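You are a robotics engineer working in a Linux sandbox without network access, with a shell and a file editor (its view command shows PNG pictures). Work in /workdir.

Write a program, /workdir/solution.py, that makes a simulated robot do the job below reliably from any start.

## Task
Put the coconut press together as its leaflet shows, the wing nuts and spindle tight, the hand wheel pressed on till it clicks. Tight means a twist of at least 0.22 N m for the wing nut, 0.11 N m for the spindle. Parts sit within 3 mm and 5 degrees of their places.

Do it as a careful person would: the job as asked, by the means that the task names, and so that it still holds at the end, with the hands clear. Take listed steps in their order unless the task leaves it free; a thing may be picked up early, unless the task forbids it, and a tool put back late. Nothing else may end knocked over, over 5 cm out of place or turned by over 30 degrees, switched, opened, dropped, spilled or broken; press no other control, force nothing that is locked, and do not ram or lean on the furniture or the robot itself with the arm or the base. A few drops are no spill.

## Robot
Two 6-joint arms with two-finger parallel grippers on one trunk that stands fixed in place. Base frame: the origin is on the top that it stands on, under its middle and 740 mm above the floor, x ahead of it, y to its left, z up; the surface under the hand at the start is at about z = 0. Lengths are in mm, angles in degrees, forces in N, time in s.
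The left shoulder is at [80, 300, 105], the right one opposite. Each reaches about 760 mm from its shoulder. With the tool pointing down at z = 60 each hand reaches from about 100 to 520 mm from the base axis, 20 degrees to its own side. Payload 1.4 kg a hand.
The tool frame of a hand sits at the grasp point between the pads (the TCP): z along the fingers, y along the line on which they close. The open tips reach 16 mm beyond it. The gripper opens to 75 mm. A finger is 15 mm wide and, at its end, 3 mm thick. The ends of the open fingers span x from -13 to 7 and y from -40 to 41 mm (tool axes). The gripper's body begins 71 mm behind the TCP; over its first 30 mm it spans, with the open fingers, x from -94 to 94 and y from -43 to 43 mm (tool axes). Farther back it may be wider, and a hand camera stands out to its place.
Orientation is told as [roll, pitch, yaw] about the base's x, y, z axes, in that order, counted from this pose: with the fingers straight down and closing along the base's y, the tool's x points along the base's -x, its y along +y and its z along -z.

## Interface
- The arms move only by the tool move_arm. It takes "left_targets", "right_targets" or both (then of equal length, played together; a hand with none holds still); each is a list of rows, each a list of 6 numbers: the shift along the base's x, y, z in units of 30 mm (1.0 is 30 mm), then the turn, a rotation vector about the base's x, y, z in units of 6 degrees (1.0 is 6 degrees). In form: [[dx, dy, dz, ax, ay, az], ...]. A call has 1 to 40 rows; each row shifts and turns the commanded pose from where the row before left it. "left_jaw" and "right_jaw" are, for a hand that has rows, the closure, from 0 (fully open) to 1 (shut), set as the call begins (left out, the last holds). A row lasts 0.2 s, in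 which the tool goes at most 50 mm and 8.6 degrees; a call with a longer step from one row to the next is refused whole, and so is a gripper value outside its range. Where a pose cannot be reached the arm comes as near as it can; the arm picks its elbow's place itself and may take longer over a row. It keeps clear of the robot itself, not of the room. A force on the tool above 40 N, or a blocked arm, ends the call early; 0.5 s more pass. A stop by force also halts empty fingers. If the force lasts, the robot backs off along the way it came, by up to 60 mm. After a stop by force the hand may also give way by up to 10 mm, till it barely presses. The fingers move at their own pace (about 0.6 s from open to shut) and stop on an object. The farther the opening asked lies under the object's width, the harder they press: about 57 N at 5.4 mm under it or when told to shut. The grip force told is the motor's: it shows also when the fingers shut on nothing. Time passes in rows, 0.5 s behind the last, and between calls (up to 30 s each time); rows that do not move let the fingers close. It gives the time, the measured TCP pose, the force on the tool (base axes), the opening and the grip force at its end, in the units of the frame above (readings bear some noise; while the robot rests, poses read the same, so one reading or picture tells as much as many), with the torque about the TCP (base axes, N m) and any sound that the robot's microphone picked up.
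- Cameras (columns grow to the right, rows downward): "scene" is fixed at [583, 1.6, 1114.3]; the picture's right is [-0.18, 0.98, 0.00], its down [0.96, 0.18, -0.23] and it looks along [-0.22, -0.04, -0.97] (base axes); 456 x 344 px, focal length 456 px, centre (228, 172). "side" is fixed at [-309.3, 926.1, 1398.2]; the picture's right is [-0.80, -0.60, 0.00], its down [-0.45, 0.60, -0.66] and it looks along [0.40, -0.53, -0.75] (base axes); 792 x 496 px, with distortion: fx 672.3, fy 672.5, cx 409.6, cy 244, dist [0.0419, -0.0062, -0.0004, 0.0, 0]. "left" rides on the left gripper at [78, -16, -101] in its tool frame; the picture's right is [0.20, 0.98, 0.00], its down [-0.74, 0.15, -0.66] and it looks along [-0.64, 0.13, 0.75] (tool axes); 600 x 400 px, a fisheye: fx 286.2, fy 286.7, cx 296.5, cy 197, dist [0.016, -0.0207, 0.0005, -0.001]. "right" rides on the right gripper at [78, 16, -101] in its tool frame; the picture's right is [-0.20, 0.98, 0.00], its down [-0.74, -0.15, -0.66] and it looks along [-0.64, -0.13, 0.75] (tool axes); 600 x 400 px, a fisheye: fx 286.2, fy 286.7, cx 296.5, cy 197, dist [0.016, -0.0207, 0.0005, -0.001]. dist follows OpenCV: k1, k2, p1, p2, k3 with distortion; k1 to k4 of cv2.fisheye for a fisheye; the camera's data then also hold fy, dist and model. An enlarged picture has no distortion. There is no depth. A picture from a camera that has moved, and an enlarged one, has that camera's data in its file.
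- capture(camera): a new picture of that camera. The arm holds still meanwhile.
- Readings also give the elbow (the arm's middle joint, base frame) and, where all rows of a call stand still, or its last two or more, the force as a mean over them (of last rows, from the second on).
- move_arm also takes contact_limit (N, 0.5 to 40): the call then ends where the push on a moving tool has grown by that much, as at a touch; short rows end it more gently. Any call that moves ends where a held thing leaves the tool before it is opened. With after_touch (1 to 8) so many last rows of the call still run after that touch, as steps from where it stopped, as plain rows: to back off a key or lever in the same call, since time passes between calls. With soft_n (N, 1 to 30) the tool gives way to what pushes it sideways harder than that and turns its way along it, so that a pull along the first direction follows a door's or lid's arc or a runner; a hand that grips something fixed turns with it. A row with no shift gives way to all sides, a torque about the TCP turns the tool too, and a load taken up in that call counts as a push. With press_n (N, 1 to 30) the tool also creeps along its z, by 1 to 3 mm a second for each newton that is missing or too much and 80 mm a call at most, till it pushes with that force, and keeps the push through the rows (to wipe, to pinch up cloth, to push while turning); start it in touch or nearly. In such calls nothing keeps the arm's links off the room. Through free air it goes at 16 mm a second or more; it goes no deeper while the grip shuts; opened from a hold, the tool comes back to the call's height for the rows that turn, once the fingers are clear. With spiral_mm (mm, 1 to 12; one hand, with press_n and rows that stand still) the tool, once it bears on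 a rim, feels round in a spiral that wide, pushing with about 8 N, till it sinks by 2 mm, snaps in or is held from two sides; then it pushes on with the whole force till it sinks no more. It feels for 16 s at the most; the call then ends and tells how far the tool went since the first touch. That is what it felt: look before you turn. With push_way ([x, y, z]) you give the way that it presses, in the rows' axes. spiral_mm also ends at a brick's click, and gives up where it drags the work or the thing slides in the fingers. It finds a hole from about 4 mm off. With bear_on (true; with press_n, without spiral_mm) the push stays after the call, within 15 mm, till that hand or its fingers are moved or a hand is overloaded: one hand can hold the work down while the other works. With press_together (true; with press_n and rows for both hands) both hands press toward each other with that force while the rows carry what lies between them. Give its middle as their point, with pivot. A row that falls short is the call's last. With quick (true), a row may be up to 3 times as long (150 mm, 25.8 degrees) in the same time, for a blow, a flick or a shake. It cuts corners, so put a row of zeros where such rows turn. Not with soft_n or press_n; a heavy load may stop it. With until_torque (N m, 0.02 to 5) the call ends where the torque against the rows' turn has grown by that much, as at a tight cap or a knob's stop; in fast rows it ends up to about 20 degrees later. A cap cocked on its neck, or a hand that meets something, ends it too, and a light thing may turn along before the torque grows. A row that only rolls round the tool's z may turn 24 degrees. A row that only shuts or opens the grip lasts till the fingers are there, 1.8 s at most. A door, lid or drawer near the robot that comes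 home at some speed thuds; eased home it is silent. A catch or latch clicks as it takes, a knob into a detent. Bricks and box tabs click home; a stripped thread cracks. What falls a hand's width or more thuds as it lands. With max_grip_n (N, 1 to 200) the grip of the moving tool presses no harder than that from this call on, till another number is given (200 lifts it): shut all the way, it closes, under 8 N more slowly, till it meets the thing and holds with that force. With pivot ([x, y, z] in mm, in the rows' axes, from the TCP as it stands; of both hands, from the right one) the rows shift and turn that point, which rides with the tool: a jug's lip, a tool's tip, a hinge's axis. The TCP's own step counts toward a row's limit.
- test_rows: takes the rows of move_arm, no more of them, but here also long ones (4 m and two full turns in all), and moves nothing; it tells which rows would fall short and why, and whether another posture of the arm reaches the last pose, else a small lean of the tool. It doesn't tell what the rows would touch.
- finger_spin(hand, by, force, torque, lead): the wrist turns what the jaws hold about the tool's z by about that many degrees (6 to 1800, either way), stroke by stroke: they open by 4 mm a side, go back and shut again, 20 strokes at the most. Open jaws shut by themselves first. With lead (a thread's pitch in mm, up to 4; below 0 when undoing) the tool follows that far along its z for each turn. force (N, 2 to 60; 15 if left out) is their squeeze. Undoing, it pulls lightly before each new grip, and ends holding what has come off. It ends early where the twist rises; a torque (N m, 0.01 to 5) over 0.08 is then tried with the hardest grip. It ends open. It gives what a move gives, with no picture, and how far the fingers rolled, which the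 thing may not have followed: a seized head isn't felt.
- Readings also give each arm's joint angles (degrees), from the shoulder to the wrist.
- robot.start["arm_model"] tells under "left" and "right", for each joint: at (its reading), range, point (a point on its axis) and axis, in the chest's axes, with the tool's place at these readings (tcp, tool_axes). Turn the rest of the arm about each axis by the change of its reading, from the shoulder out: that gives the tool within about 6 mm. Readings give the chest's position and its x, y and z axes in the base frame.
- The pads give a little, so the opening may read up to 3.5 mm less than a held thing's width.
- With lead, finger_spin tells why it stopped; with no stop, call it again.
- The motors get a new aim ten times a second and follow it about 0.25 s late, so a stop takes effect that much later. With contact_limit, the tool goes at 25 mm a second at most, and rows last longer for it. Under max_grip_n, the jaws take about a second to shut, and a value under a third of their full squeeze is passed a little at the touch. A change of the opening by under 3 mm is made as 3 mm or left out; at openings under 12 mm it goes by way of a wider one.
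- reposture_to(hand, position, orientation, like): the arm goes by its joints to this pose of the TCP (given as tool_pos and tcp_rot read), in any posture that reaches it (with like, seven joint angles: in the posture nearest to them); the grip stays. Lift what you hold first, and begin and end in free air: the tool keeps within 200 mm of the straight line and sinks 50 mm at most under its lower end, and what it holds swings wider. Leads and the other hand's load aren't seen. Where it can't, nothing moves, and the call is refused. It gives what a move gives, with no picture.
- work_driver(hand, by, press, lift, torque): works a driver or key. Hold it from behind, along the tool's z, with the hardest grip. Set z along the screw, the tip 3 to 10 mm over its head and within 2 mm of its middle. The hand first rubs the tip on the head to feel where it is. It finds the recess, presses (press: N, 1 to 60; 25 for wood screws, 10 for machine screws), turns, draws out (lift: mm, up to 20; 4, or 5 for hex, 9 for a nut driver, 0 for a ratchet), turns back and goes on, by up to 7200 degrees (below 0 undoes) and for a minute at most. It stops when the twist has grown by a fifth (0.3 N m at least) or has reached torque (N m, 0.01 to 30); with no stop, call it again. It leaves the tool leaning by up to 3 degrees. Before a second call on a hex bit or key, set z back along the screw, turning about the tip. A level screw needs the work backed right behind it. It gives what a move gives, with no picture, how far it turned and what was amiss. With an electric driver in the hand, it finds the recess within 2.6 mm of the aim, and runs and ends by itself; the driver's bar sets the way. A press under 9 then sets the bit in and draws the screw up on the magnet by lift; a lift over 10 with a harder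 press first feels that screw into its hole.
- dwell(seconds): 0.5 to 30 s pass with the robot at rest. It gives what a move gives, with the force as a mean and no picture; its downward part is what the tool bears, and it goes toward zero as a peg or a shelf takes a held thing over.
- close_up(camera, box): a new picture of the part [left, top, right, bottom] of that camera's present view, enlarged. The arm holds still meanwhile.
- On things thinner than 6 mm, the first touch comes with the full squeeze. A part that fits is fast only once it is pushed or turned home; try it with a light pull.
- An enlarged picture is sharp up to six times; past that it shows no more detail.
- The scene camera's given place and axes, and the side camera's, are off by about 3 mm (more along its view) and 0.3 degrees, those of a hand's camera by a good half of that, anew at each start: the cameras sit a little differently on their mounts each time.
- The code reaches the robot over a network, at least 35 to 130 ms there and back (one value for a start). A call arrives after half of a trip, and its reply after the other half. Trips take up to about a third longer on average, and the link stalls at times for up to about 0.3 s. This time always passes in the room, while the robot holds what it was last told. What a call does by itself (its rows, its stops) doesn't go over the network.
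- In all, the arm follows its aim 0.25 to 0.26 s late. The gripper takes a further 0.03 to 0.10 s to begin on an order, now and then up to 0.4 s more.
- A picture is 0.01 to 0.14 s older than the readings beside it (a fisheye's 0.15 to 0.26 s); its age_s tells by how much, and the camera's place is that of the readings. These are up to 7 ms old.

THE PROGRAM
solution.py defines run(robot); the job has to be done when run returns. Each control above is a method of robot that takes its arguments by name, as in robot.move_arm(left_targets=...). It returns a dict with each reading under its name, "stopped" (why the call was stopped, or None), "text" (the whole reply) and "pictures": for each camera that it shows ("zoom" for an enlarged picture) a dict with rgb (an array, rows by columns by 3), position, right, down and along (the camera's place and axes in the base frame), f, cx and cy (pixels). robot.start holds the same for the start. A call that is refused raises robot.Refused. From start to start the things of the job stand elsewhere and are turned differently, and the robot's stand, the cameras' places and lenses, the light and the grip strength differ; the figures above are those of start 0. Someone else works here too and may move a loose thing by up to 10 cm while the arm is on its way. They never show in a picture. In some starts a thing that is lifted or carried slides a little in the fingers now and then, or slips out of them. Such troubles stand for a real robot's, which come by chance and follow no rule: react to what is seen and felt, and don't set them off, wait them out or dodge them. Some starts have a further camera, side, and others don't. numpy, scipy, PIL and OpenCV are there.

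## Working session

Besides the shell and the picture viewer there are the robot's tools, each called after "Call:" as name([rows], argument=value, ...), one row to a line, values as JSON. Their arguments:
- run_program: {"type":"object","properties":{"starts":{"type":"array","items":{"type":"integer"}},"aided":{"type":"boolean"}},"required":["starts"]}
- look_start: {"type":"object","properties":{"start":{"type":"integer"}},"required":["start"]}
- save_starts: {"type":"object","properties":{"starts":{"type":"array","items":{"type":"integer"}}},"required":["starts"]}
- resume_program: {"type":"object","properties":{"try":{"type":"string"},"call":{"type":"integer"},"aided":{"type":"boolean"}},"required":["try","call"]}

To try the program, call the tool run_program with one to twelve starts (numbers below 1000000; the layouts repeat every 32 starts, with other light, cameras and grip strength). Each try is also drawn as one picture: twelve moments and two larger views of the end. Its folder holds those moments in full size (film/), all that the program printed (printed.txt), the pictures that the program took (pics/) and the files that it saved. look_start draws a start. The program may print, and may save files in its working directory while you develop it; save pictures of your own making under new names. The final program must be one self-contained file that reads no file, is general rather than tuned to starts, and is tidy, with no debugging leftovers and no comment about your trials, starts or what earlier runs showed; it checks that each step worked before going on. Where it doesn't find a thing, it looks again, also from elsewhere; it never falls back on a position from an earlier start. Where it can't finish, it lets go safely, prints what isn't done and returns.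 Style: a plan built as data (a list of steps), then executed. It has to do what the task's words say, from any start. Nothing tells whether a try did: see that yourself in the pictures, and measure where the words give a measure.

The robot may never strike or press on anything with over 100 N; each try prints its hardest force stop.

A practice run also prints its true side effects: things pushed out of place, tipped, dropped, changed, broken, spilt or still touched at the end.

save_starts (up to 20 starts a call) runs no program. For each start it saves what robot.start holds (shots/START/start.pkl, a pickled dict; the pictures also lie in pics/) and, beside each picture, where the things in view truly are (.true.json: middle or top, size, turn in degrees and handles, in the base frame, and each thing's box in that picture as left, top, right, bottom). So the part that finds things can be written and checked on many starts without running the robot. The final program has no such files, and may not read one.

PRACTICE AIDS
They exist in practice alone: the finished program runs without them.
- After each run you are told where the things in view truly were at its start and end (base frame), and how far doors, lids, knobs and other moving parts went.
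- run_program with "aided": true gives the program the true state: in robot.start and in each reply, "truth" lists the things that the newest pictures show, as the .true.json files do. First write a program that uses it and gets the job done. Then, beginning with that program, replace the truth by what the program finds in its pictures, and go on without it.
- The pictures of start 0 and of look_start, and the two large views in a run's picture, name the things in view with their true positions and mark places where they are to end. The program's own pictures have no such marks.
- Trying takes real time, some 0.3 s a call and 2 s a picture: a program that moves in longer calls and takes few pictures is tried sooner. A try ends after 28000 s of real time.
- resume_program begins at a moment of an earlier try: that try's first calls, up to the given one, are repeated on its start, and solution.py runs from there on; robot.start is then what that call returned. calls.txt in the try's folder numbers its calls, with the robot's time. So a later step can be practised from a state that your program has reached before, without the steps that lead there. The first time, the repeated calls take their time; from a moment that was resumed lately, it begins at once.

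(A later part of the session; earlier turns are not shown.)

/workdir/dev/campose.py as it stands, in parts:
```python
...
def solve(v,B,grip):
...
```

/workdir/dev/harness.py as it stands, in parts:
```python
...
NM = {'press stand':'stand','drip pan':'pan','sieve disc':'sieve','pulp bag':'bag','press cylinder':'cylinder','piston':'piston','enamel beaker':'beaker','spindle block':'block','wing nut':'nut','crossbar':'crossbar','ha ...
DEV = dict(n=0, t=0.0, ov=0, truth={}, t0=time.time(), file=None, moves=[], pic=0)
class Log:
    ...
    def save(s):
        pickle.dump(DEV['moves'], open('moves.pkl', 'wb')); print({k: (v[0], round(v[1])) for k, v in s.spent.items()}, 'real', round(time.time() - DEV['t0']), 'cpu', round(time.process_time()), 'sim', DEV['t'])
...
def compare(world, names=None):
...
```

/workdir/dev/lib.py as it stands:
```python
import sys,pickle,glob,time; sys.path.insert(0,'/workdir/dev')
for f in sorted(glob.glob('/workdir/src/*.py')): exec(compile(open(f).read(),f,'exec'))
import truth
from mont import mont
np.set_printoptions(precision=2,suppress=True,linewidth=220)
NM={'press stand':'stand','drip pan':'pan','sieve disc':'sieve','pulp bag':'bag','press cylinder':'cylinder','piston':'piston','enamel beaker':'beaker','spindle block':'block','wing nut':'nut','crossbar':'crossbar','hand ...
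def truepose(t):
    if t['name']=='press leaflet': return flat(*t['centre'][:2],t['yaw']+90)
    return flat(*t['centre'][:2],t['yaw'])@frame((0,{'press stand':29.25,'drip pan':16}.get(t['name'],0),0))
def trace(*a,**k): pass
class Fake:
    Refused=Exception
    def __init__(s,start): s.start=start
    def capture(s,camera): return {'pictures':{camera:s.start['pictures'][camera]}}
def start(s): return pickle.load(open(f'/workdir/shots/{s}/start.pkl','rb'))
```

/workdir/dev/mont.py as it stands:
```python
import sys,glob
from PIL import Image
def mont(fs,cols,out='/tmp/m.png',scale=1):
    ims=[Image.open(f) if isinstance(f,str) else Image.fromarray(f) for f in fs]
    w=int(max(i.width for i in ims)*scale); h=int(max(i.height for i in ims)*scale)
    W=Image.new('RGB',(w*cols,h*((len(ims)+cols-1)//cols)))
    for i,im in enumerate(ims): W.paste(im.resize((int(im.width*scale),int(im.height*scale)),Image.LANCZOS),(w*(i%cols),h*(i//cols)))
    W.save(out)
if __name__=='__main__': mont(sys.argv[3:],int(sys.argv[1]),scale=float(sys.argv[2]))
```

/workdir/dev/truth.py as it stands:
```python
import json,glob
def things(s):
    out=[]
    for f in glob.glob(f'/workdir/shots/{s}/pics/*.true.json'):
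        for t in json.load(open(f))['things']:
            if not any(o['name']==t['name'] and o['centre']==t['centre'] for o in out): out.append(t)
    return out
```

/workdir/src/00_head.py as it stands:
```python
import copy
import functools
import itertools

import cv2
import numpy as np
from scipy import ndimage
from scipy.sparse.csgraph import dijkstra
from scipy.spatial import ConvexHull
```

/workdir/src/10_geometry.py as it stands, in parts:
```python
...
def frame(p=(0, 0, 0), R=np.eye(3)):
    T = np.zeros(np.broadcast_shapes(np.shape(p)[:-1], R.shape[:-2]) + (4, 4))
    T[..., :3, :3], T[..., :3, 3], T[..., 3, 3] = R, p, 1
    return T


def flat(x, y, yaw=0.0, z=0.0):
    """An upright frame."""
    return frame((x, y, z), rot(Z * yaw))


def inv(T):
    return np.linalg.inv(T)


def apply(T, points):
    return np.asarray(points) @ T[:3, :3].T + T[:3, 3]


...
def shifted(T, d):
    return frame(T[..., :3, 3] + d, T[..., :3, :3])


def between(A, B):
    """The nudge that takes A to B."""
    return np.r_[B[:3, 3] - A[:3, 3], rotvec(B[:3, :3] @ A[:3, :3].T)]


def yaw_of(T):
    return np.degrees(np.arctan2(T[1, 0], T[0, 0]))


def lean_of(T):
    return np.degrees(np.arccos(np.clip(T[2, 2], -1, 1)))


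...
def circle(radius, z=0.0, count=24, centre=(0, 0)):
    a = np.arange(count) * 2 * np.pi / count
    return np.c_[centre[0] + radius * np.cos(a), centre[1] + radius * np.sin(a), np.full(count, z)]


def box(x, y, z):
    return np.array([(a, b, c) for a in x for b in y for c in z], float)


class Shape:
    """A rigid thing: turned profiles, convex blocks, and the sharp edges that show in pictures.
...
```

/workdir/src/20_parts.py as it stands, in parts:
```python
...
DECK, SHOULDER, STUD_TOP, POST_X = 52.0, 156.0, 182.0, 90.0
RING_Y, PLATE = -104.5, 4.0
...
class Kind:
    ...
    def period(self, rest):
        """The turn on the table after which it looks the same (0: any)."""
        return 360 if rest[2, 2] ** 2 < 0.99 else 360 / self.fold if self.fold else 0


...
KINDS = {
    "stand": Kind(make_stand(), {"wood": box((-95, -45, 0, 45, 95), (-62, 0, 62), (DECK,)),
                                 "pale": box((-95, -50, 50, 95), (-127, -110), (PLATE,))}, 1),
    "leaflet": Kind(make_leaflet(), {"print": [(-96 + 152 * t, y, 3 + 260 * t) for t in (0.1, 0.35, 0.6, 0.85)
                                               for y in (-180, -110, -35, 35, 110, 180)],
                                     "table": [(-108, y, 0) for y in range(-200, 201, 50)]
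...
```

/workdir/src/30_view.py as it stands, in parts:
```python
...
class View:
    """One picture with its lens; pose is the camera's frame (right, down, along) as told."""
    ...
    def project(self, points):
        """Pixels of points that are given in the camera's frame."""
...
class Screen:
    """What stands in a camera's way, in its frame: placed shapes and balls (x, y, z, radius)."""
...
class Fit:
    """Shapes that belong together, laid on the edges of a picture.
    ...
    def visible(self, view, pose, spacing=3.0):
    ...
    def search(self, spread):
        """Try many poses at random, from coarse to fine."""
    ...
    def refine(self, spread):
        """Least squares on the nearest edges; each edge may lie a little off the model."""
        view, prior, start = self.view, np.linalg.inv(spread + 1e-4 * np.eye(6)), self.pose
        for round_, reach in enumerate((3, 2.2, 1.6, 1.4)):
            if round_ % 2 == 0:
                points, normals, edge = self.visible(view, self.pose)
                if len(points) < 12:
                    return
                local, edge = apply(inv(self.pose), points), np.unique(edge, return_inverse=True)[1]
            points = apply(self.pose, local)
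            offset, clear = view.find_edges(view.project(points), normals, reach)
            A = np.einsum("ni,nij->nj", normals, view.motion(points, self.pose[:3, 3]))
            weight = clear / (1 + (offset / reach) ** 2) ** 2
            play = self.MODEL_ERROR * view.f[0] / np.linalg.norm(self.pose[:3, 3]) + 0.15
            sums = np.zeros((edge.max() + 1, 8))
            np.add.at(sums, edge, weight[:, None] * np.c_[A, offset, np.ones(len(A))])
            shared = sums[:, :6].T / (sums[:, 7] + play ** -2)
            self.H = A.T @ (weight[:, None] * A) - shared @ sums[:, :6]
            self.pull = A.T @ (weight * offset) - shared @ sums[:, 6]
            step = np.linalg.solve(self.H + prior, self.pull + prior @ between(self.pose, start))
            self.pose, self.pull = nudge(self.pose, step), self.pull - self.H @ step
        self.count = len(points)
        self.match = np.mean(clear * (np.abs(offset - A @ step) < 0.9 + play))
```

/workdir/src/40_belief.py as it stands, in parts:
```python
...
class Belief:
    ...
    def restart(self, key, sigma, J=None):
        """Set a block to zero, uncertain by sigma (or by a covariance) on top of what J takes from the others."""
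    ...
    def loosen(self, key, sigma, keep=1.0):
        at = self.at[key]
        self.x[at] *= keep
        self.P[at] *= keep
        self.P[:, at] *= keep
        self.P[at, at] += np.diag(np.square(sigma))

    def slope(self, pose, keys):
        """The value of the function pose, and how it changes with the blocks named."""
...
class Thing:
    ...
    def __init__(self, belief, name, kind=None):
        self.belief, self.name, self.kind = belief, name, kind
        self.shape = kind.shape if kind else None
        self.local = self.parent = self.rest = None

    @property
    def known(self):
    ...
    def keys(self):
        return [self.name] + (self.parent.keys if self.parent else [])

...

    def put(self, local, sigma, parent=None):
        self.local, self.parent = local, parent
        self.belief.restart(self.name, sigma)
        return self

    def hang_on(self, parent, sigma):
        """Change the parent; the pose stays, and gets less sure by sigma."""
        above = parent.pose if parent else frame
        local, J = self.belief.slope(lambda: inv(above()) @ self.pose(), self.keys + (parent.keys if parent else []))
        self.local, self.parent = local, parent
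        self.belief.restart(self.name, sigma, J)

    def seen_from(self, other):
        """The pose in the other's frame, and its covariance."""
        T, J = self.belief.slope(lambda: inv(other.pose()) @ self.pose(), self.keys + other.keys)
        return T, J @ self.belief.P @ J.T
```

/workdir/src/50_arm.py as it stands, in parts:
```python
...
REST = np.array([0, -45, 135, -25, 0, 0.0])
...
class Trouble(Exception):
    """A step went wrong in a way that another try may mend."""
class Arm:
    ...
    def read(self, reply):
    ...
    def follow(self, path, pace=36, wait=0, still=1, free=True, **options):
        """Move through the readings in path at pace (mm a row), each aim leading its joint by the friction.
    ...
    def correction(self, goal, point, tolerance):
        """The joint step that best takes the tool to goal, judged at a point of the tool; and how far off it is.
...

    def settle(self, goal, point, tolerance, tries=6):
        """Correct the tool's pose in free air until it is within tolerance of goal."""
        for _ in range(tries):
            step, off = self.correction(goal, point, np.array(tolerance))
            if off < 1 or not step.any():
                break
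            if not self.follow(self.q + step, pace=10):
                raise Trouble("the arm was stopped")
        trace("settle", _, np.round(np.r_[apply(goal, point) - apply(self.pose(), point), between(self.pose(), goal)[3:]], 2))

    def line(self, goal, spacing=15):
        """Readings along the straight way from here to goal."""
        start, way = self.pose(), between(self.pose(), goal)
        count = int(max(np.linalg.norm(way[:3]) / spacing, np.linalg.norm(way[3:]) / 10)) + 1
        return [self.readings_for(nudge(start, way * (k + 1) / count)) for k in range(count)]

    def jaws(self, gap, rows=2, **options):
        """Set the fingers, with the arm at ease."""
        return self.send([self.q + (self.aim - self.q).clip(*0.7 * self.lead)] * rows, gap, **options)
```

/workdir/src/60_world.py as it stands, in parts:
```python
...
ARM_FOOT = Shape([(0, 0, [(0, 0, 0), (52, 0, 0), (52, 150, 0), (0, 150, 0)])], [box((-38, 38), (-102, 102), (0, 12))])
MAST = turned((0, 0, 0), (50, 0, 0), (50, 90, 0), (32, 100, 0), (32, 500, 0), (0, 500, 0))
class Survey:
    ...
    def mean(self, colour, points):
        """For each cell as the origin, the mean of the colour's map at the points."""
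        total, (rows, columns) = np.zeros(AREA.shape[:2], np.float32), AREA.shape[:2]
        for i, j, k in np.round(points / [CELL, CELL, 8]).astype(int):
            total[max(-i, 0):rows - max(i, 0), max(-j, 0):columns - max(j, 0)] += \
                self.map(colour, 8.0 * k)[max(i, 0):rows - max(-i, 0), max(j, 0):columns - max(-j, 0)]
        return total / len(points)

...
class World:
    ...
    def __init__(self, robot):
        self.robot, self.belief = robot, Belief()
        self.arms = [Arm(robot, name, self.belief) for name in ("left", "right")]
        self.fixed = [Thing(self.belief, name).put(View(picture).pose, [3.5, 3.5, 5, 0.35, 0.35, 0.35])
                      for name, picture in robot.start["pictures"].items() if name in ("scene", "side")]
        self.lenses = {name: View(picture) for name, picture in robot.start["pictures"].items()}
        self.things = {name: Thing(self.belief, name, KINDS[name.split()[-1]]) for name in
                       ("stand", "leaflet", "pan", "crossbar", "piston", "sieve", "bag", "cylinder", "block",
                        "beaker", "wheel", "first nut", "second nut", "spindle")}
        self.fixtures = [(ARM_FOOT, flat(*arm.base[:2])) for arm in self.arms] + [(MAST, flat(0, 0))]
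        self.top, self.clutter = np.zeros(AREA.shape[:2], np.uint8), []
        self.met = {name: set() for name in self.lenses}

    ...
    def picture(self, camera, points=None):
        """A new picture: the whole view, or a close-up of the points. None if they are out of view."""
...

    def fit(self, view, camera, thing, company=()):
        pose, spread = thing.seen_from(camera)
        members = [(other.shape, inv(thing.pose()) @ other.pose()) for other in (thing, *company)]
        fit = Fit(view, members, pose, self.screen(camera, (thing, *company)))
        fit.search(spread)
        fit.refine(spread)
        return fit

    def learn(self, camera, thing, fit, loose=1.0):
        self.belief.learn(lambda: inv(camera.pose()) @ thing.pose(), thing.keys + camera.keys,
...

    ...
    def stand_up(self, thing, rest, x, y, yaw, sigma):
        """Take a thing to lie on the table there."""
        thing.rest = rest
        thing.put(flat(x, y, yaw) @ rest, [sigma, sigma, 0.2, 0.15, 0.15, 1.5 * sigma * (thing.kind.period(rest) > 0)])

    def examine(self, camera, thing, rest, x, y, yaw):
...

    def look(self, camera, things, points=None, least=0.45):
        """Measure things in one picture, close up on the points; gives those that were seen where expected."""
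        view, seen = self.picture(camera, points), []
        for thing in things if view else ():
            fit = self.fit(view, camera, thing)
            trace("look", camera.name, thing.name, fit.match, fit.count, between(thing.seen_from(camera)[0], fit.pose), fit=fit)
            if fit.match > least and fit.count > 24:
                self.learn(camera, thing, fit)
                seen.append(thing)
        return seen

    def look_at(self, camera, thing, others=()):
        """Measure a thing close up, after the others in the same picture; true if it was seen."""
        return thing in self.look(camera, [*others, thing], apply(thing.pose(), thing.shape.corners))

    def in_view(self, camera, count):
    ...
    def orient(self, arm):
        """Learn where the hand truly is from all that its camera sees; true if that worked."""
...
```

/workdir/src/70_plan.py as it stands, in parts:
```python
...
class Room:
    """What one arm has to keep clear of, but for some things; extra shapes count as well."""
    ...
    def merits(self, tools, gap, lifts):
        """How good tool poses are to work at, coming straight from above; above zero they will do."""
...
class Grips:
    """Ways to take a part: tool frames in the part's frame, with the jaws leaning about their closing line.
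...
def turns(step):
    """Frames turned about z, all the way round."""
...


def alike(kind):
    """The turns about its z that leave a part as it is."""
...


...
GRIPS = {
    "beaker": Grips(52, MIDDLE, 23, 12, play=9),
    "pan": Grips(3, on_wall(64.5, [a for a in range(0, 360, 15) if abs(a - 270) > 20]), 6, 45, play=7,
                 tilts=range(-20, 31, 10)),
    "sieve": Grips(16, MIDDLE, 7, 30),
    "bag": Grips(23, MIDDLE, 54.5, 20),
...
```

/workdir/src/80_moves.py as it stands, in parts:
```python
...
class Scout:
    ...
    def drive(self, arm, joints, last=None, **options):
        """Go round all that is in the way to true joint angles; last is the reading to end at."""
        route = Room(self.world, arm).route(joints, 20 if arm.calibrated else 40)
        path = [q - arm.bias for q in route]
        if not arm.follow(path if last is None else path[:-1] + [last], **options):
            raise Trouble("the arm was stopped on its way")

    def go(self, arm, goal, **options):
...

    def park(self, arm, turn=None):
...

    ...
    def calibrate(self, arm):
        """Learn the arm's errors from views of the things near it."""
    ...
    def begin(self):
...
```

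View /tmp/m.png

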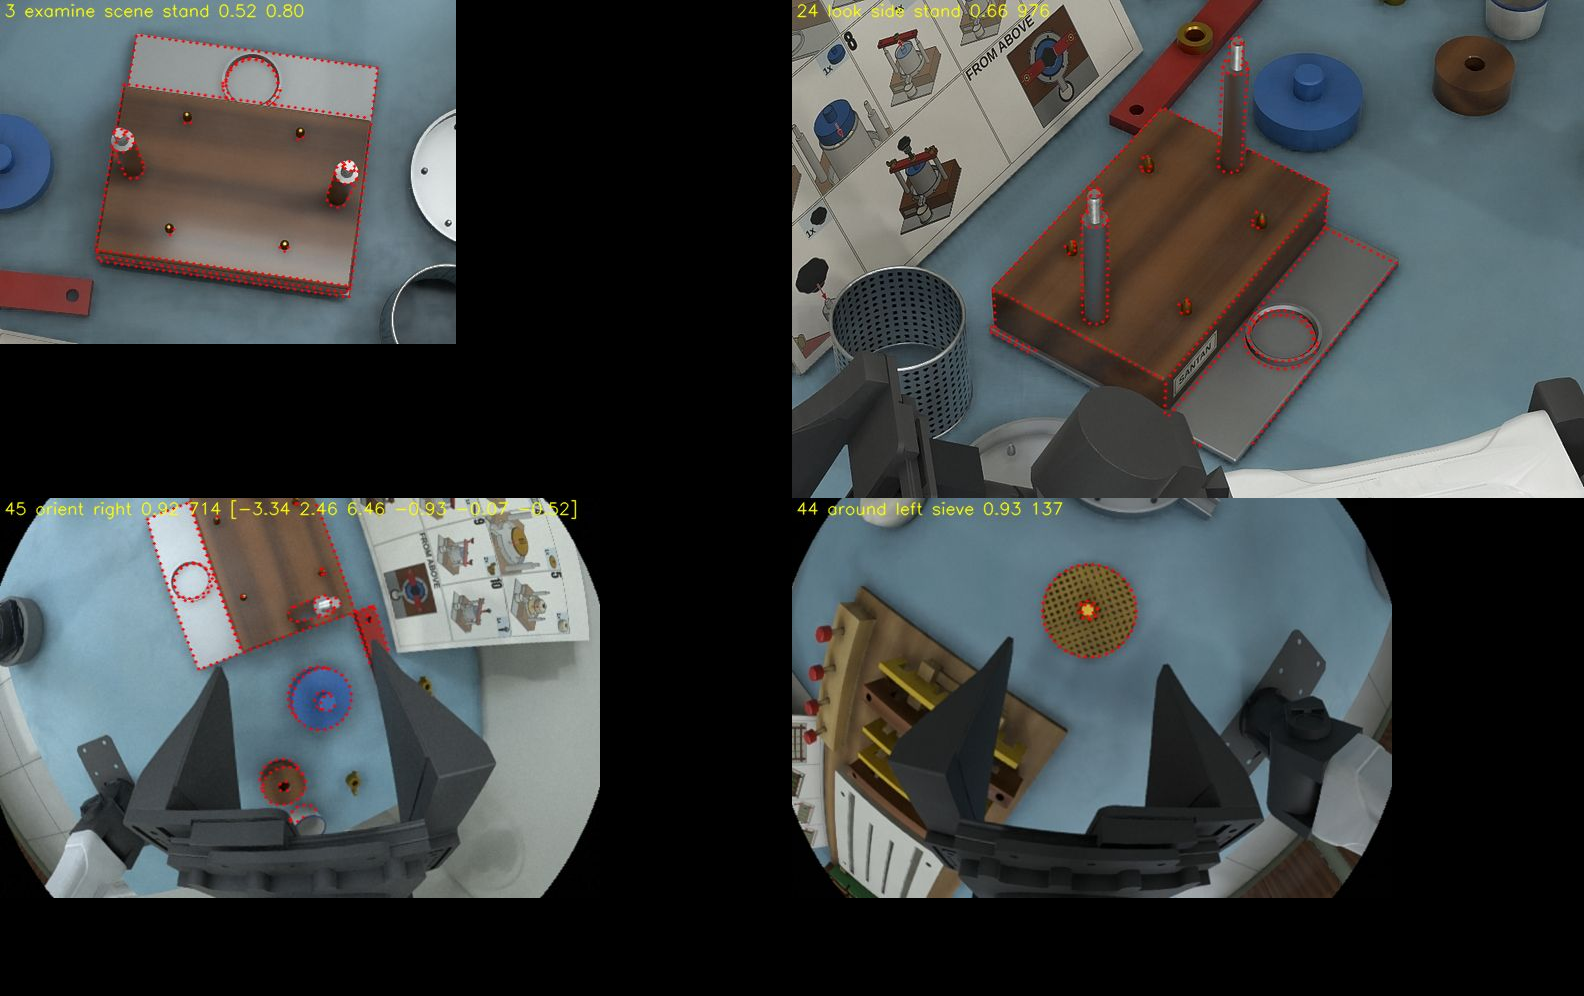

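```bash
cd /workdir && ls runs/016_start0/pics | head -12; cat runs/016_start0/pics/00[34]*.json | head -c 1500; echo; head -12 runs/016_start0/calls.txt | cut -c1-200; cat dev/measure.py; python3 - <<'EOF'
import sys; sys.path.insert(0,'/workdir/dev')
import truth,collections
d=collections.defaultdict(set)
for s in range(32):
    for t in truth.things(s): d[t['name']].add(tuple(t['size']))
for k,v in d.items(): print(k,v)
EOF
```

```text
000_left.json
000_left.png
000_right.json
000_right.png
000_scene.json
000_scene.png
000_side.json
000_side.png
001_left.json
001_left.png
002_right.json
002_right.png
{"position": [583.0, 1.6, 1114.3], "right": [-0.183, 0.9831, 0.0], "down": [0.9574, 0.1782, -0.2271], "along": [-0.2233, -0.0416, -0.9739], "f": 456.1, "cx": 228.0, "cy": 172.0, "age_s": 0.019}{"position": [583.0, 1.6, 1114.3], "right": [-0.183, 0.9831, 0.0], "down": [0.9574, 0.1782, -0.2271], "along": [-0.2233, -0.0416, -0.9739], "f": 1230.8, "cx": 242.8, "cy": 132.9, "age_s": 0.014}
1 0.2 s capture
2 0.4 s capture
3 0.6 s capture
4 1.1 s close_up
5 1.9 s close_up
6 2.1 s close_up
7 2.3 s close_up
8 8.4 s move_arm
9 14.6 s move_arm
10 14.7 s capture
11 15.0 s close_up
12 15.7 s close_up
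import sys,pickle,inspect; sys.path.insert(0,'/workdir/dev')
for f in ('src/00_head.py','src/10_geometry.py','src/30_view.py','dev/shapes0.py'): exec(open('/workdir/'+f).read())
from mont import mont
import truth
np.set_printoptions(precision=2,suppress=True,linewidth=200)
def zooms(run): return [(k['camera'],k['thing'],r['pictures']['zoom']) for n,k,r in pickle.load(open(f'/workdir/runs/{run}/log.pkl','rb')) if 'thing' in k]
def draw(v,shape,T,crop=True,size=400):
    p,n,e=v.edges_of(shape,T,spacing=3); uv=v.project(apply(T,p)); im=v.rgb.copy(); lo=np.maximum(uv.min(0)-10,0).astype(int); hi=(uv.max(0)+10).astype(int)
    im=im[lo[1]:hi[1],lo[0]:hi[0]]; s=size/max(im.shape[:2]); im=cv2.resize(im,None,fx=s,fy=s,interpolation=cv2.INTER_CUBIC)
    for u in ((uv-lo+.5)*s-.5).round().astype(int): 
        if 0<=u[1]<im.shape[0] and 0<=u[0]<im.shape[1]: im[u[1],u[0]]=(255,0,255) 
    return im
def align(v,shape,T,rng=40,yaws=(0,)):
    best=None
    for y in yaws:
        Ty=T@flat(0,0,y); p,n,e=v.edges_of(shape,Ty); P=apply(Ty,p); uv=v.project(P)
        g=np.mgrid[-rng:rng+1:2,-rng:rng+1:2].reshape(2,-1).T; s=v.score(uv+g[:,None],n,3).mean(1)
        if best is None or s.max()>best[0]: best=(s.max(),Ty,np.linalg.pinv(v.slopes(P.mean(0)))@g[s.argmax()])
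    return shifted(best[1],best[2]),best[0]
def resid(v,shape,T,reach):
    p,n,e=v.edges_of(shape,T); P=apply(T,p); o,w=v.find_edges(v.project(P),n,reach); G=np.einsum('ni,nij->nj',n,v.slopes(P))
    return p,e,o,w/(1+(o/reach*1.5)**2)**2,G,np.c_[G,np.radians(np.cross(P-T[:3,3],G))]
def measure(name,data,fixed=(),iters=(5,4,3,3,2,2,2),yaws=(0,)):
    mk=MAKE[name]; names=[k for k in inspect.signature(mk).parameters]; x0=np.array([inspect.signature(mk).parameters[k].default for k in names],float); x=x0.copy()
    V=[]
    for cam,t,c in data:
        v=View(c,cam); T=inv(v.pose)@truepose(t)
        try: T,s=align(v,mk(),T,110 if cam in('left','right') else 50,yaws)
        except Exception as ex: continue
        if s>0.1: V.append([v,T,T.copy(),s])
    m=len(x)
    for it,reach in enumerate(iters):
        sh=mk(*x); shs=[mk(*(x+0.05*np.eye(m)[i])) for i in range(m)]
        H=np.zeros((m+6*len(V),)*2); b=np.zeros(len(H)); pw=np.array([1e4 if k in fixed or it<1 else 1 for k in names])*1.; H[:m,:m]=np.diag(pw); b[:m]=pw*(x0-x)
        for j,(v,T,T0,s) in enumerate(V):
            p,e,o,w,G,J=resid(v,sh,T,reach); eye=inv(T)[:3,3]; D=np.zeros((len(p),m))
            from scipy.spatial import cKDTree
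            for i in range(m):
                P2,W2,E2=shs[i].outline(eye); k=cKDTree(np.c_[P2,E2*100]).query(np.c_[p,e*100])[1]; d=P2[k]-p
                if i==0: P1,W1,E1=sh.outline(eye); k1=cKDTree(np.c_[P1,E1*100]).query(np.c_[p,e*100])[1]
                d-=(d*unit(W1[k1]+W2[k])).sum(1,keepdims=True)*unit(W1[k1]+W2[k]); d[np.linalg.norm(d,axis=1)>.2]=0; D[:,i]=((d@T[:3,:3].T)*G).sum(1)/.05
            idx=np.r_[:m,m+6*j:m+6*j+6]; A=np.c_[D,J]; H[np.ix_(idx,idx)]+=A.T@(A*w[:,None])*.3; b[idx]+=A.T@(w*o)*.3
            hand=v.camera in('left','right'); up=T0[:3,2] if name!='spindle' else v.pose[2,:3]; sr=(3 if hand else .3) if name!='spindle' else 5
            Pr=np.zeros((6,6)); Pr[:3,:3]=np.eye(3)/(8 if hand else 4)**2; Pr[3:,3:]=np.eye(3)/sr**2-np.outer(up,up)*(1/sr**2-1/25)
            H[np.ix_(idx[m:],idx[m:])]+=Pr; b[idx[m:]]+=Pr@between(T,T0)
        d=np.linalg.solve(H,b); x+=d[:m]
        for j in range(len(V)): V[j][1]=nudge(V[j][1],d[m+6*j:m+6*j+6])
    sd=np.sqrt(np.diag(np.linalg.inv(H)))[:m]
    print(name,len(V),', '.join('%s=%.1f'%(k,a)+('?' if s>.4 else '') for k,a,s in zip(names,x,sd)))
    return [draw(v,mk(*x),T) for v,T,_,_ in V]
def alldata():
    D=zooms('011_start18')+zooms('010_start11')+zooms('010_start22')
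    L=[r['pictures']['zoom'] for n,k,r in pickle.load(open('/workdir/runs/007_start0/log.pkl','rb')) if n=='close_up']; T0=truth.things(0)
    for c,n in zip(L,['drip pan','sieve disc','press cylinder','pulp bag','spindle','hand wheel','spindle block','enamel beaker','wing nut','piston','crossbar']):
        D.append(('left',min([t for t in T0 if t['name']==n],key=lambda t:t['centre'][0]),c))
    L=[r['pictures']['zoom'] for n,k,r in pickle.load(open('/workdir/runs/009_start0/log.pkl','rb')) if n=='close_up']
    return D+[('scene',[t for t in T0 if t['name']=='press stand'][0],c) for c in L]
if __name__=='__main__':
    D=alldata(); out=[]
    for n in sys.argv[2:]:
        ims=measure(n,[d for d in D if d[1]['name']==n],fixed=('st',) if 'stand' in n else (),yaws=range(0,60,5) if 'wheel' in n else (0,)); k=int(sys.argv[1]); out+=[ims[i] for i in np.linspace(0,len(ims)-1,k).astype(int)]
    mont(out,4)
press stand {(230.0, 217.0, 182.0)}
drip pan {(132.0, 164.0, 20.0)}
sieve disc {(86.0, 86.0, 21.0)}
pulp bag {(82.0, 82.0, 65.0)}
press cylinder {(96.0, 96.0, 88.0)}
piston {(87.0, 87.0, 46.0)}
crossbar {(212.0, 32.0, 22.0)}
enamel beaker {(52.0, 52.0, 39.0)}
wing nut {(44.0, 21.0, 24.0)}
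spindle {(28.0, 28.0, 75.0)}
hand wheel {(53.0, 53.0, 26.0)}
spindle block {(64.0, 64.0, 28.0)}
cross divider {(170.0, 6.0, 36.0)}
locking peg {(18.0, 18.0, 64.0)}
end wall {(198.0, 18.0, 36.0)}
press leaflet {(420.0, 193.0, 265.0)}
peg holder {(200.0, 48.0, 30.0)}
```

```bash
cd /workdir && cat >> dev/lib.py <<'EOF'
import json
from PIL import Image
def pic(run,n,cam=None):
    f=[f for f in glob.glob(f'/workdir/runs/{run}/pics/%03d_*.png'%n) if cam is None or cam in f][0]
    d=json.load(open(f[:-4]+'.json')); d['rgb']=np.array(Image.open(f).convert('RGB')); return d
def over(fit,scale=2,spacing=5,box=None):
    im=fit.view.rgb.clip(0,255).astype(np.uint8); im=cv2.resize(im,None,fx=scale,fy=scale,interpolation=cv2.INTER_CUBIC)
    for u,v in (fit.view.project(fit.visible(fit.view,fit.pose,spacing)[0])+.5)*scale-.5: cv2.circle(im,(int(u*16),int(v*16)),14,(255,0,0),-1,cv2.LINE_AA,4)
    return im if box is None else im[int(box[1]*scale):int(box[3]*scale),int(box[0]*scale):int(box[2]*scale)]
EOF
cat > /tmp/a.py <<'EOF'
exec(open('/workdir/dev/lib.py').read())
ims=[]
for run,n,s in (('016_start0',4,0),('016_start0',28,0)):
    v=View(pic(run,n)); T=truepose([t for t in truth.things(s) if t['name']=='press stand'][0])
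    pose=inv(v.pose)@T
    for sig in (0.3,):
        f=Fit(v,[(KINDS['stand'].shape,frame())],pose,Screen([],np.zeros((0,4))))
        S=np.diag(np.square([6,6,6,sig,sig,sig])); f.search(S); f.refine(S); print(f.match,f.count,between(T,v.pose@f.pose))
        f.refine(S); print(f.match,f.count,between(T,v.pose@f.pose))
    ims.append(over(f,3,4,(80,20,400,310) if n==4 else (180,20,620,480)))
mont(ims,2,scale=0.7)
EOF
rm -f /tmp/m.png; python3 /tmp/a.py
```

```text
0.80000025 804 [-2.87  3.35  3.98  0.24 -0.6   0.25]
0.7978562 802 [-2.85  3.37  3.97  0.26 -0.63  0.25]
0.0 0 [-0. -0. -0. -0. -0.  0.]
0.0 0 [-0. -0. -0. -0. -0.  0.]
```

View /tmp/m.png

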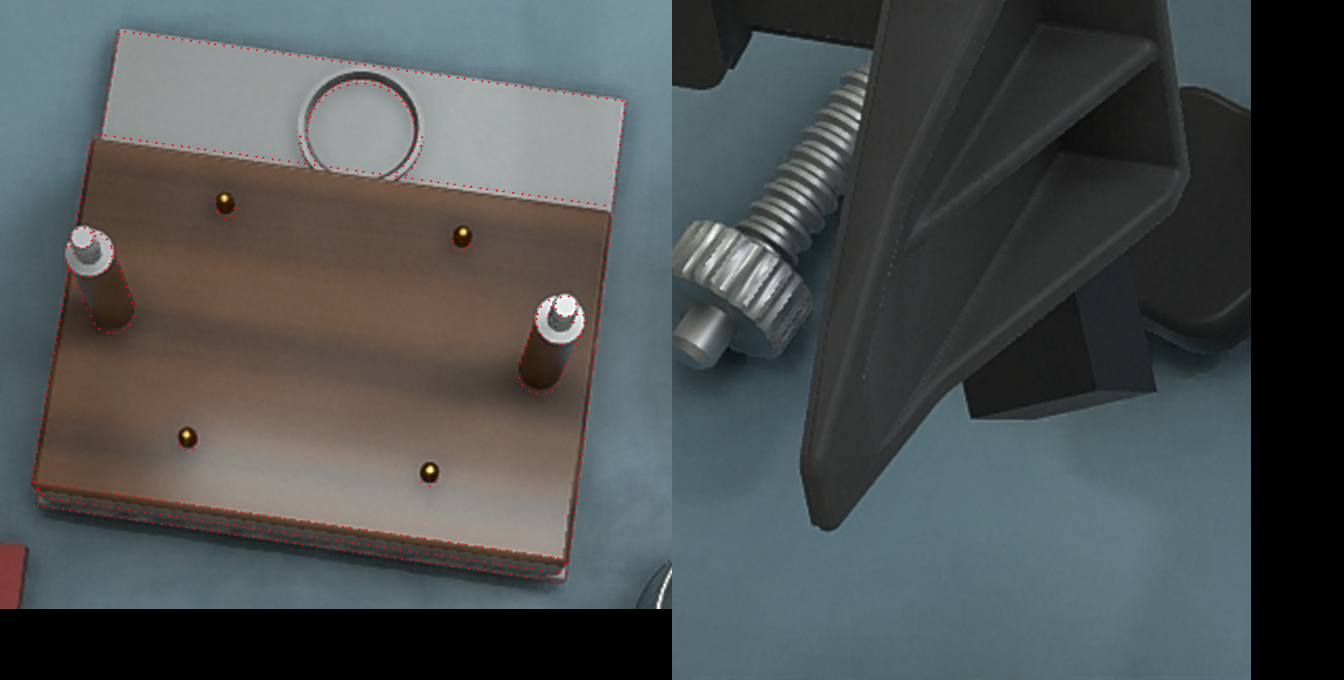

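```bash
cd /workdir && ls runs/016_start0/pics | grep png | tr '\n' ' '; du -sh runs/016_start0 runs; df -h /workdir | tail -1; python3 -c "
import pickle
m=pickle.load(open('runs/016_start0/moves.pkl','rb'))
print(m[2][3].keys()); print(m[2][3]['text'][:1500])"
```

```text
000_left.png 000_right.png 000_scene.png 000_side.png 001_left.png 002_right.png 003_scene.png 004_zoom.png 005_zoom.png 006_zoom.png 007_zoom.png 012_scene.png 013_zoom.png 014_zoom.png 015_zoom.png 016_zoom.png 017_zoom.png 018_zoom.png 019_zoom.png 020_zoom.png 021_zoom.png 022_zoom.png 023_zoom.png 024_zoom.png 025_zoom.png 026_zoom.png 027_zoom.png 028_zoom.png 029_zoom.png 030_zoom.png 032_zoom.png 033_zoom.png 034_zoom.png 035_zoom.png 036_zoom.png 037_zoom.png 038_zoom.png 039_zoom.png 040_zoom.png 041_zoom.png 042_zoom.png 043_zoom.png 044_zoom.png 047_left.png 049_left.png 055_right.png 057_right.png 20M	runs/016_start0
330M	runs
/dev/vda        252G  1.9G   80G   3% /
dict_keys(['stopped', 'text', 'time', 'left_tool_pos', 'left_tcp_rot', 'left_force', 'left_ft_torque', 'left_finger_gap', 'left_grip_force', 'left_joint angles', 'left_elbow', 'right_tool_pos', 'right_tcp_rot', 'right_force', 'right_ft_torque', 'right_finger_gap', 'right_grip_force', 'right_joint angles', 'right_elbow', "left joints allow a turn about the tool's z of", 'chest position', 'chest axes', 'truth'])
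time: 29.0
left_tool_pos: [315.0, 154.8, 140.2]
left_tcp_rot: [-9.3, 23.0, 89.0]
left_force: [-4.8, 1.2, -2.4]
left_ft_torque: [0.11, -0.13, -0.03]
left_finger_gap: 74.9
left_grip_force: 0.0
left_joint angles: [9.9, -12.2, 0.0, 119.9, 58.7, 69.1, 103.3]
left_elbow: [25.0, 306.1, 363.0]
right_tool_pos: [369.2, -301.0, 417.3]
right_tcp_rot: [180.0, -64.3, 179.7]
right_force: [1.4, -1.3, 3.9]
right_ft_torque: [-0.09, 0.14, 0.06]
right_finger_gap: 74.9
right_grip_force: 0.0
right_joint angles: [-0.1, -46.1, 0.0, 135.0, -24.6, 90.1, -0.1]
right_elbow: [-110.0, -300.0, 287.8]
left joints allow a turn about the tool's z of: [240.0, -10.0]
chest position: [0.0, 0.0, 105.1]
chest axes: [[1.0, 0.0, 0.0], [0.0, 1.0, 0.0], [0.0, 0.0, 1.0]]
```

```bash
cd /workdir && python3 - <<'EOF'
p='/workdir/src/40_belief.py'; s=open(p).read()
s=s.replace("""        self.local = self.parent = self.rest = None
""","""        self.local = self.parent = self.rest = None
        self.play = np.zeros(6)                     # how far it may shift unnoticed
""")
s=s.replace("""    def put(self, local, sigma, parent=None):
        self.local, self.parent = local, parent
        self.belief.restart(self.name, sigma)
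        return self

    def hang_on(self, parent, sigma):
        \"\"\"Change the parent; the pose stays, and gets less sure by sigma.\"\"\"
        above = parent.pose if parent else frame
        local, J = self.belief.slope(lambda: inv(above()) @ self.pose(), self.keys + (parent.keys if parent else []))
        self.local, self.parent = local, parent
        self.belief.restart(self.name, sigma, J)

    def seen_from(self, other):
        \"\"\"The pose in the other's frame, and its covariance.\"\"\"
        T, J = self.belief.slope(lambda: inv(other.pose()) @ self.pose(), self.keys + other.keys)
        return T, J @ self.belief.P @ J.T
""","""    def put(self, local, sigma, parent=None, play=(0,) * 6):
        self.local, self.parent, self.play = local, parent, np.array(play, float)
        self.belief.restart(self.name, sigma)
        return self

    def hang_on(self, parent, sigma, play):
        \"\"\"Change the parent; the pose stays, and gets less sure by sigma.\"\"\"
        above = parent.pose if parent else frame
        local, J = self.belief.slope(lambda: inv(above()) @ self.pose(), self.keys + (parent.keys if parent else []))
        self.local, self.parent, self.play = local, parent, np.array(play, float)
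        self.belief.restart(self.name, sigma, J)

    def seen_from(self, other, stirred=False):
        \"\"\"The pose in the other's frame and its covariance; if stirred, as if it had shifted by its play.\"\"\"
        T, J = self.belief.slope(lambda: inv(other.pose()) @ self.pose(), self.keys + other.keys)
        own = J[:, self.belief.at[self.name]] * self.play * stirred
        return T, J @ self.belief.P @ J.T + own @ own.T
""")
open(p,'w').write(s)

p='/workdir/src/30_view.py'; s=open(p).read()
s=s.replace("""        self.count = len(points)
        self.match = np.mean(clear * (np.abs(offset - A @ step) < 0.9 + play))
""","""        self.count = len(points)
        self.match = np.mean(clear * (np.abs(offset - A @ step) < 0.9 + play))

    def surprise(self, pose, spread):
        \"\"\"The squared distance of the fit from an expected pose, in standard deviations.\"\"\"
        pull = self.H @ between(pose, self.pose) + self.pull
        return pull @ np.linalg.solve(self.H + self.H @ spread @ self.H + 1e-3 * np.eye(6), pull)
""")
open(p,'w').write(s)

p='/workdir/src/60_world.py'; s=open(p).read()
s=s.replace("""    def fit(self, view, camera, thing, company=()):
        pose, spread = thing.seen_from(camera)
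""","""    def fit(self, view, camera, thing, company=(), stirred=False):
        pose, spread = thing.seen_from(camera, stirred)
""")
s=s.replace("""        thing.rest = rest
        thing.put(flat(x, y, yaw) @ rest, [sigma, sigma, 0.2, 0.15, 0.15, 1.5 * sigma * (thing.kind.period(rest) > 0)])
""","""        turns_ = np.array([1, 1, 0, 0, 0, min(1.5, 50 / thing.shape.radius) * (thing.kind.period(rest) > 0)])
        thing.rest = rest
        thing.put(flat(x, y, yaw) @ rest, sigma * turns_ + [0, 0, 0.2, 0.05, 0.05, 0], play=4 * turns_)
""")
a=s.index("    def look(self"); b=s.index("    def look_at")
s=s[:a]+'''    def recognise(self, view, camera, thing, loose=1.0):
        """Measure a thing in a picture: true if it is there, false if it is not, None if it cannot be told."""
        fit, (pose, spread) = self.fit(view, camera, thing), thing.seen_from(camera)
        if fit.count < 25:
            return None
        stirred = thing.play.any() and (fit.match < 0.85 or fit.surprise(pose, spread + self.FLOOR) > 25)
        if stirred:
            other = self.fit(view, camera, thing, stirred=True)
            fit = other if other.count >= 25 and other.match > fit.match - 0.02 else fit
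        surprise = fit.surprise(pose, spread + self.FLOOR * loose ** 2)
        trace("look", camera.name, thing.name, fit.match, fit.count, between(pose, fit.pose), surprise, fit=fit)
        if fit.match < 0.5:
            return False
        if stirred and surprise > 25:
            self.belief.loosen(thing.name, thing.play)
        self.learn(camera, thing, fit, loose)
        return True

    def look(self, camera, things, points):
        """Measure things in one close-up of the points; gives for each what recognise gives."""
        view = self.picture(camera, points)
        return [view and self.recognise(view, camera, thing) for thing in things]

'''+s[b:]
s=s.replace("""        \"\"\"Measure a thing close up, after the others in the same picture; true if it was seen.\"\"\"
        return thing in self.look(camera, [*others, thing], apply(thing.pose(), thing.shape.corners))
""","""        \"\"\"Measure a thing close up, after the others in the same picture.\"\"\"
        return self.look(camera, [*others, thing], apply(thing.pose(), thing.shape.corners))[-1]
""")
open(p,'w').write(s)

p='/workdir/src/50_arm.py'; s=open(p).read()
a=s.index("    def settle("); b=s.index("    def line(")
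s=s[:a]+'''    def settle(self, goal, point, tolerance, tries=6):
        """Correct the tool's pose in free air until it is within tolerance of goal; gives the number of steps."""
        for count in range(tries + 1):
            step, off = self.correction(goal, point, np.array(tolerance))
            if off < 1 or not step.any() or count == tries:
                trace("settle", count, np.r_[apply(goal, point) - apply(self.pose(), point), between(self.pose(), goal)[3:]])
                return count
            self.glide(self.q + step, pace=10)

    def glide(self, path, **options):
        if not self.follow(path, **options):
            raise Trouble("the arm was stopped: " + self.reply["stopped"])

'''+s[b:]
open(p,'w').write(s)

p='/workdir/src/80_moves.py'; s=open(p).read()
s=s.replace("""        if not arm.follow(path if last is None else path[:-1] + [last], **options):
            raise Trouble("the arm was stopped on its way")
""","""        arm.glide(path if last is None else path[:-1] + [last], **options)
""")
open(p,'w').write(s)
EOF
cat > src/85_skills.py <<'EOF'
# ---------------------------------------------------------------- picking and placing

class Step:
    """A part and its seat: (x, y, z) on a support, with the turn about the vertical free or not.

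    gates: the heights above the seat at which the part has to pass something closely;
    slack: how exactly it has to be aimed there; finish: the Worker's method that ends the step.
    """

    def __init__(self, part, support, seat, gates, slack, free=True, finish="set_down", beside=()):
        self.part, self.support, self.offset, self.gates, self.slack = part, support, frame(seat), gates, slack
        self.free, self.finish, self.beside = free, finish, beside


class Worker(Scout):
    IN_HAND = [3, 1, 3, 3, 5, 3]

    def seat(self, step):
        return self.world[step.support].pose() @ step.offset

    def hover(self, thing, tool):
        """The lift of the tool at which its fingertips are well above the thing."""
        return apply(thing.pose(), thing.shape.corners)[:, 2].max() - tool[2, 3] + 42

    def pick_merits(self, arm, thing, pose, extra=()):
        """Merits of each grip (rows) at each of the part's like turns (columns)."""
        grips = GRIPS[thing.name.split()[-1]]
        room = Room(self.world, arm, (thing,), [(thing.shape, pose), *extra])
        tools = pose @ alike(thing.kind) @ grips.frames[:, None]
        return room.merits(tools, grips.opening, (0, 22, 55)) - np.abs(tools[..., 2, 1]) * 3

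    def place_merits(self, arm, step):
        thing, seat = self.world[step.part], self.seat(step)
        grips, ways = GRIPS[thing.name.split()[-1]], turns(15) if step.free else alike(thing.kind)
        room = Room(self.world, arm, (thing,), [(thing.shape, seat)] if not step.free else [])
        top = max(step.gates)
        return room.merits(seat @ ways @ grips.frames[:, None], grips.opening, (0, top / 2 + 6, top + 22)), ways

    def choose(self, step):
        """The best arm and grip for a step: (merit, arm, tool in the part's frame, its turn at the seat)."""
        thing, choices = self.world[step.part], []
        grips = GRIPS[thing.name.split()[-1]]
        for arm in self.arms:
            pick, (place, ways) = self.pick_merits(arm, thing, thing.pose()), self.place_merits(arm, step)
            merit = np.minimum(pick.max(1), place.max(1))
            merit = np.where(merit > 0, merit + 0.2 * (pick.max(1) + place.max(1)) - np.abs(grips.tilts) / 200 + 1, merit)
            g = merit.argmax()
            like = alike(thing.kind)[pick[g].argmax()]
            choices.append((merit[g], arm, like @ grips.frames[g], ways[place[g].argmax()] @ inv(like)))
            trace("choose", arm.name, merit[g], pick[g].max(), place[g].max(), "tilt", grips.tilts[g], pick.max(), place.max())
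        return max(choices, key=lambda choice: choice[0])

    def pick(self, arm, thing, grip):
        world, grips = self.world, GRIPS[thing.name.split()[-1]]
        tool = lambda lift: shifted(thing.pose() @ grip, lift * Z)
        high = self.hover(thing, tool(0))
        self.go(arm, tool(high), gap=grips.opening)
        world.orient(arm)
        for lift in (high - 20, 0):
            if not world.look_at(arm.camera, thing):
                raise Trouble(f"the {thing.name} is not where it was")
            if lift == 0:
                arm.settle(tool(high - 20), Grips.PAD, [2, 2, 4, 2, 2, 2])
            arm.glide(arm.line(tool(lift)), pace=10)
        world.look_at(arm.camera, thing)
        arm.settle(tool(0), Grips.PAD, [1.2, 1.2, 1, 2, 2, 2])
        arm.jaws(0, rows=7, max_grip_n=grips.force)
        trace("gripped", thing.name, arm.gap, arm.squeeze)
        if not grips.width - 4.5 < arm.gap < grips.width + 4:
            raise Trouble(f"the fingers did not get the {thing.name}")
        arm.held = thing
        thing.hang_on(arm, [0.8, 1.2, 0.8, 1.5, 1.5, 1.5], self.IN_HAND)
        arm.glide(arm.line(shifted(arm.pose(), 35 * Z)), pace=12)
        self.check_hold(arm)

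    def check_hold(self, arm):
        thing = arm.held
        self.world.belief.loosen(thing.name, [0.1, 0.05, 0.1, 0.1, 0.2, 0.1])
        if not self.world.look_at(arm.camera, thing):
            raise Trouble(f"the {thing.name} is not in the hand")
        trace("hold", thing.name, arm.gap, arm.squeeze, self.world.belief[thing.name])

    def measure(self, arm, step):
        """Look at the held part and at its seat with every camera that can see them."""
        world, thing = self.world, arm.held
        around = [world[name] for name in (step.support, *step.beside)]
        self.check_hold(arm)
        points = np.vstack([apply(T, thing.shape.corners * [1.25, 1.25, 1]) for T in (thing.pose(), self.seat(step))])
        world.look(arm.camera, around, points)
        for camera in world.fixed:
            world.look(camera, [*around, thing], points)
        T, spread = thing.seen_from(world[step.support])
        trace("relative", thing.name, (inv(step.offset) @ T)[:3, 3], lean_of(T), yaw_of(T), "sd", np.sqrt(np.diag(spread)))

    def height(self, step):
        return (inv(self.seat(step)) @ self.world[step.part].pose())[2, 3]

    def bring(self, arm, step, way):
        """Carry the held part over its seat and lower it through its gates."""
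        thing = arm.held
        tool = lambda lift: shifted(self.seat(step) @ way @ inv(thing.pose()) @ arm.pose(), lift * Z)
        self.go(arm, tool(step.gates[0] + 22))
        self.world.orient(arm)
        self.measure(arm, step)
        for gate in step.gates:
            for attempt in range(5):
                arm.glide(arm.line(tool(gate + 4)), pace=8, free=gate == step.gates[0])
                for _ in range(3):
                    self.measure(arm, step)
                    foot = (inv(arm.pose()) @ thing.pose())[:3, 3]
                    if not arm.settle(tool(gate + 4), foot, [step.slack, step.slack, 2, 1, 1, 1.5]):
                        break
                arm.glide(arm.line(tool(max(gate - 7, -2))), pace=5, free=False)
                self.check_hold(arm)
                trace("gate", gate, self.height(step), arm.force, (inv(self.seat(step)) @ thing.pose())[:2, 3])
                if self.height(step) < gate - 3:
                    break
            else:
                raise Trouble(f"the {thing.name} does not go in")
        return tool

    def set_down(self, arm, step, tool):
        thing, world = arm.held, self.world
        goal = self.height(step)
        for _ in range(20):
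            before, goal = self.height(step), max(goal - 5, -3)
            arm.glide(arm.line(tool(goal)), pace=5, free=False, still=2)
            trace("down", goal, self.height(step), arm.force, (inv(self.seat(step)) @ thing.pose())[:2, 3])
            if goal <= -3 or self.height(step) > goal + 5:
                break
        self.measure(arm, step)
        self.release(arm, world["stand"])
        for camera in (arm.camera, *world.fixed):
            world.look_at(camera, thing, [world[step.support]])
        T = inv(self.seat(step)) @ thing.pose()
        trace("placed", thing.name, T[:3, 3], lean_of(T), yaw_of(T), "in stand", (inv(world["stand"].pose()) @ thing.pose())[:3, 3])

    def release(self, arm, parent):
        thing = arm.held
        arm.jaws(arm.gap, rows=1) if False else None
        thing.hang_on(parent, [0.7, 0.7, 0.7, 0.7, 0.7, 1], [2, 2, 2, 2, 2, 2])
        arm.held = None
        arm.jaws(GRIPS[thing.name.split()[-1]].opening, rows=3)
        arm.glide(arm.line(shifted(arm.pose(), (self.hover(thing, arm.pose()) - 10) * Z)), pace=12)

    def fit_part(self, step):
        thing = self.world[step.part]
        merit, arm, grip, way = self.choose(step)
        if merit <= 0:
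            raise Trouble(f"no grip takes the {thing.name} to its seat")
        for other in self.arms:
            if other is not arm:
                self.park(other)
        self.pick(arm, thing, grip)
        getattr(self, step.finish)(arm, step, self.bring(arm, step, way))
EOF
cat > src/90_main.py <<'EOF'
# ---------------------------------------------------------------- the job

PLAN = [
    Step("beaker", "stand", (0, RING_Y, PLATE), (48, 5.5), 0.7),
    Step("pan", "stand", (0, 0, DECK), (13,), 0.9, free=False),
    Step("sieve", "pan", (0, 0, 2.7), (8,), 0.8),
    Step("bag", "sieve", (0, 0, 3.6), (18,), 0.7, beside=("pan",)),
    Step("cylinder", "pan", (0, 0, 2.7), (70, 10), 0.9, beside=("bag",)),
    Step("piston", "cylinder", (0, 0, 50), (37,), 0.7),
    Step("crossbar", "stand", (0, 0, SHOULDER), (26,), 0.6, free=False),
]
EOF
cat >> dev/harness.py <<'EOF'
def shared():
    d = {('g', k): v for k, v in globals().items() if isinstance(v, type) and v.__module__ == Shape.__module__}
    d.update({('k', k): v for k, v in KINDS.items()}); d.update({('s', k): v.shape for k, v in KINDS.items()})
    d.update({('m', 0): ARM_FOOT, ('m', 1): MAST}); return d
def checkpoint(obj, rb, tag):
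    ids = {id(v): k for k, v in shared().items()}; ids[id(rb)] = ('r', 0)
    class P(pickle.Pickler):
        def persistent_id(s, o): return ids.get(id(o))
    for arm in obj.arms: arm.reply = {k: v for k, v in arm.reply.items() if k != 'pictures'}
    P(open('cp_%s.pkl' % tag.replace(' ', '_'), 'wb')).dump((DEV['n'], obj)); trace('CHECKPOINT', tag, DEV['n']); print('cp', tag, DEV['n'], end='; ')
def restore(path, rb):
    d = shared(); d['r', 0] = rb
    class U(pickle.Unpickler):
        def persistent_load(s, k): return d[k]
    DEV['n'], obj = U(open(path, 'rb')).load(); return obj
EOF
cat > dev/t_plan.py <<'EOF'
RESUME = None; LAST = 99
def run(robot):
    rb = Log(robot); w = None
    try:
        names = [s.part for s in PLAN]
        if RESUME:
            w = restore('/workdir/runs/%s/cp_%s.pkl' % (RESUME[0], RESUME[1].replace(' ', '_')), rb); first = names.index(RESUME[1])
        else:
            w = Worker(rb); w.begin(); first = 0
            for arm in w.arms:
                w.calibrate(arm); w.park(arm)
        for step in PLAN[first:LAST]:
            checkpoint(w, rb, step.part); w.fit_part(step); compare(w.world, [step.part, 'stand'])
        checkpoint(w, rb, 'end')
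    except Exception: traceback.print_exc()
    finally: rb.save()
EOF
dev/mk.sh dev/t_plan.py "LAST=7"
cat > /tmp/a.py <<'EOF'
exec(open('/workdir/dev/lib.py').read())
def mock(s,cls=None):
    w=(cls or Worker)(Fake(start(s))); W=w.world; nuts=['first nut','second nut']
    for t in truth.things(s):
        if t['name'] in NM:
            n=NM[t['name']]; n=nuts.pop(0) if n=='nut' else n
            T=truepose(t); W.stand_up(W[n],W[n].kind.rests[0],T[0,3],T[1,3],yaw_of(T),1)
    for a,turn in zip(w.arms,(45,0)): a.q=REST+turn*np.eye(6)[0]; a.calibrated=True
    return w
import builtins
def trace(*a,**k): print(*[np.round(x,2) if isinstance(x,float) else x for x in a])
for s in (0,):
    w=mock(s)
    for st in PLAN:
        t=time.time(); print(st.part); m,arm,g,way=w.choose(st); w.world[st.part].put(w.seat(st)@way,[1]*6); print('  ',time.time()-t)
EOF
python3 /tmp/a.py
```

```text
beaker
choose left -1.0 -1.0 1.06 tilt -20 -1.0 1.3
choose right 2.77 1.3 1.3 tilt 10 1.3 1.3
   0.05472254753112793
pan
choose left 1.64 0.44 1.3 tilt 30 1.3 1.3
choose right -1.0 -1.0 -1.0 tilt -20 1.25 1.3
   0.0765066146850586
sieve
choose left 2.72 1.3 1.3 tilt 20 1.3 1.3
choose right 1.38 0.31 1.3 tilt 50 0.31 1.3
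   0.0695650577545166
bag
choose left 2.62 1.3 1.3 tilt 40 1.3 1.3
choose right -1.0 -1.0 0.32 tilt -20 -1.0 1.3
   0.04343438148498535
cylinder
choose left 2.62 1.3 1.3 tilt 40 1.3 1.3
choose right 2.43 1.18 1.3 tilt 50 1.18 1.3
   0.061811208724975586
piston
choose left -1.0 -1.0 -1.0 tilt -20 -1.0 1.3
choose right 2.67 1.3 1.3 tilt 30 1.3 1.3
   0.05873513221740723
crossbar
choose left -1.0 -1.0 -1.0 tilt -20 -1.0 1.3
choose right -1.0 -1.0 -1.0 tilt -20 -1.0 1.3
   0.023786544799804688
```

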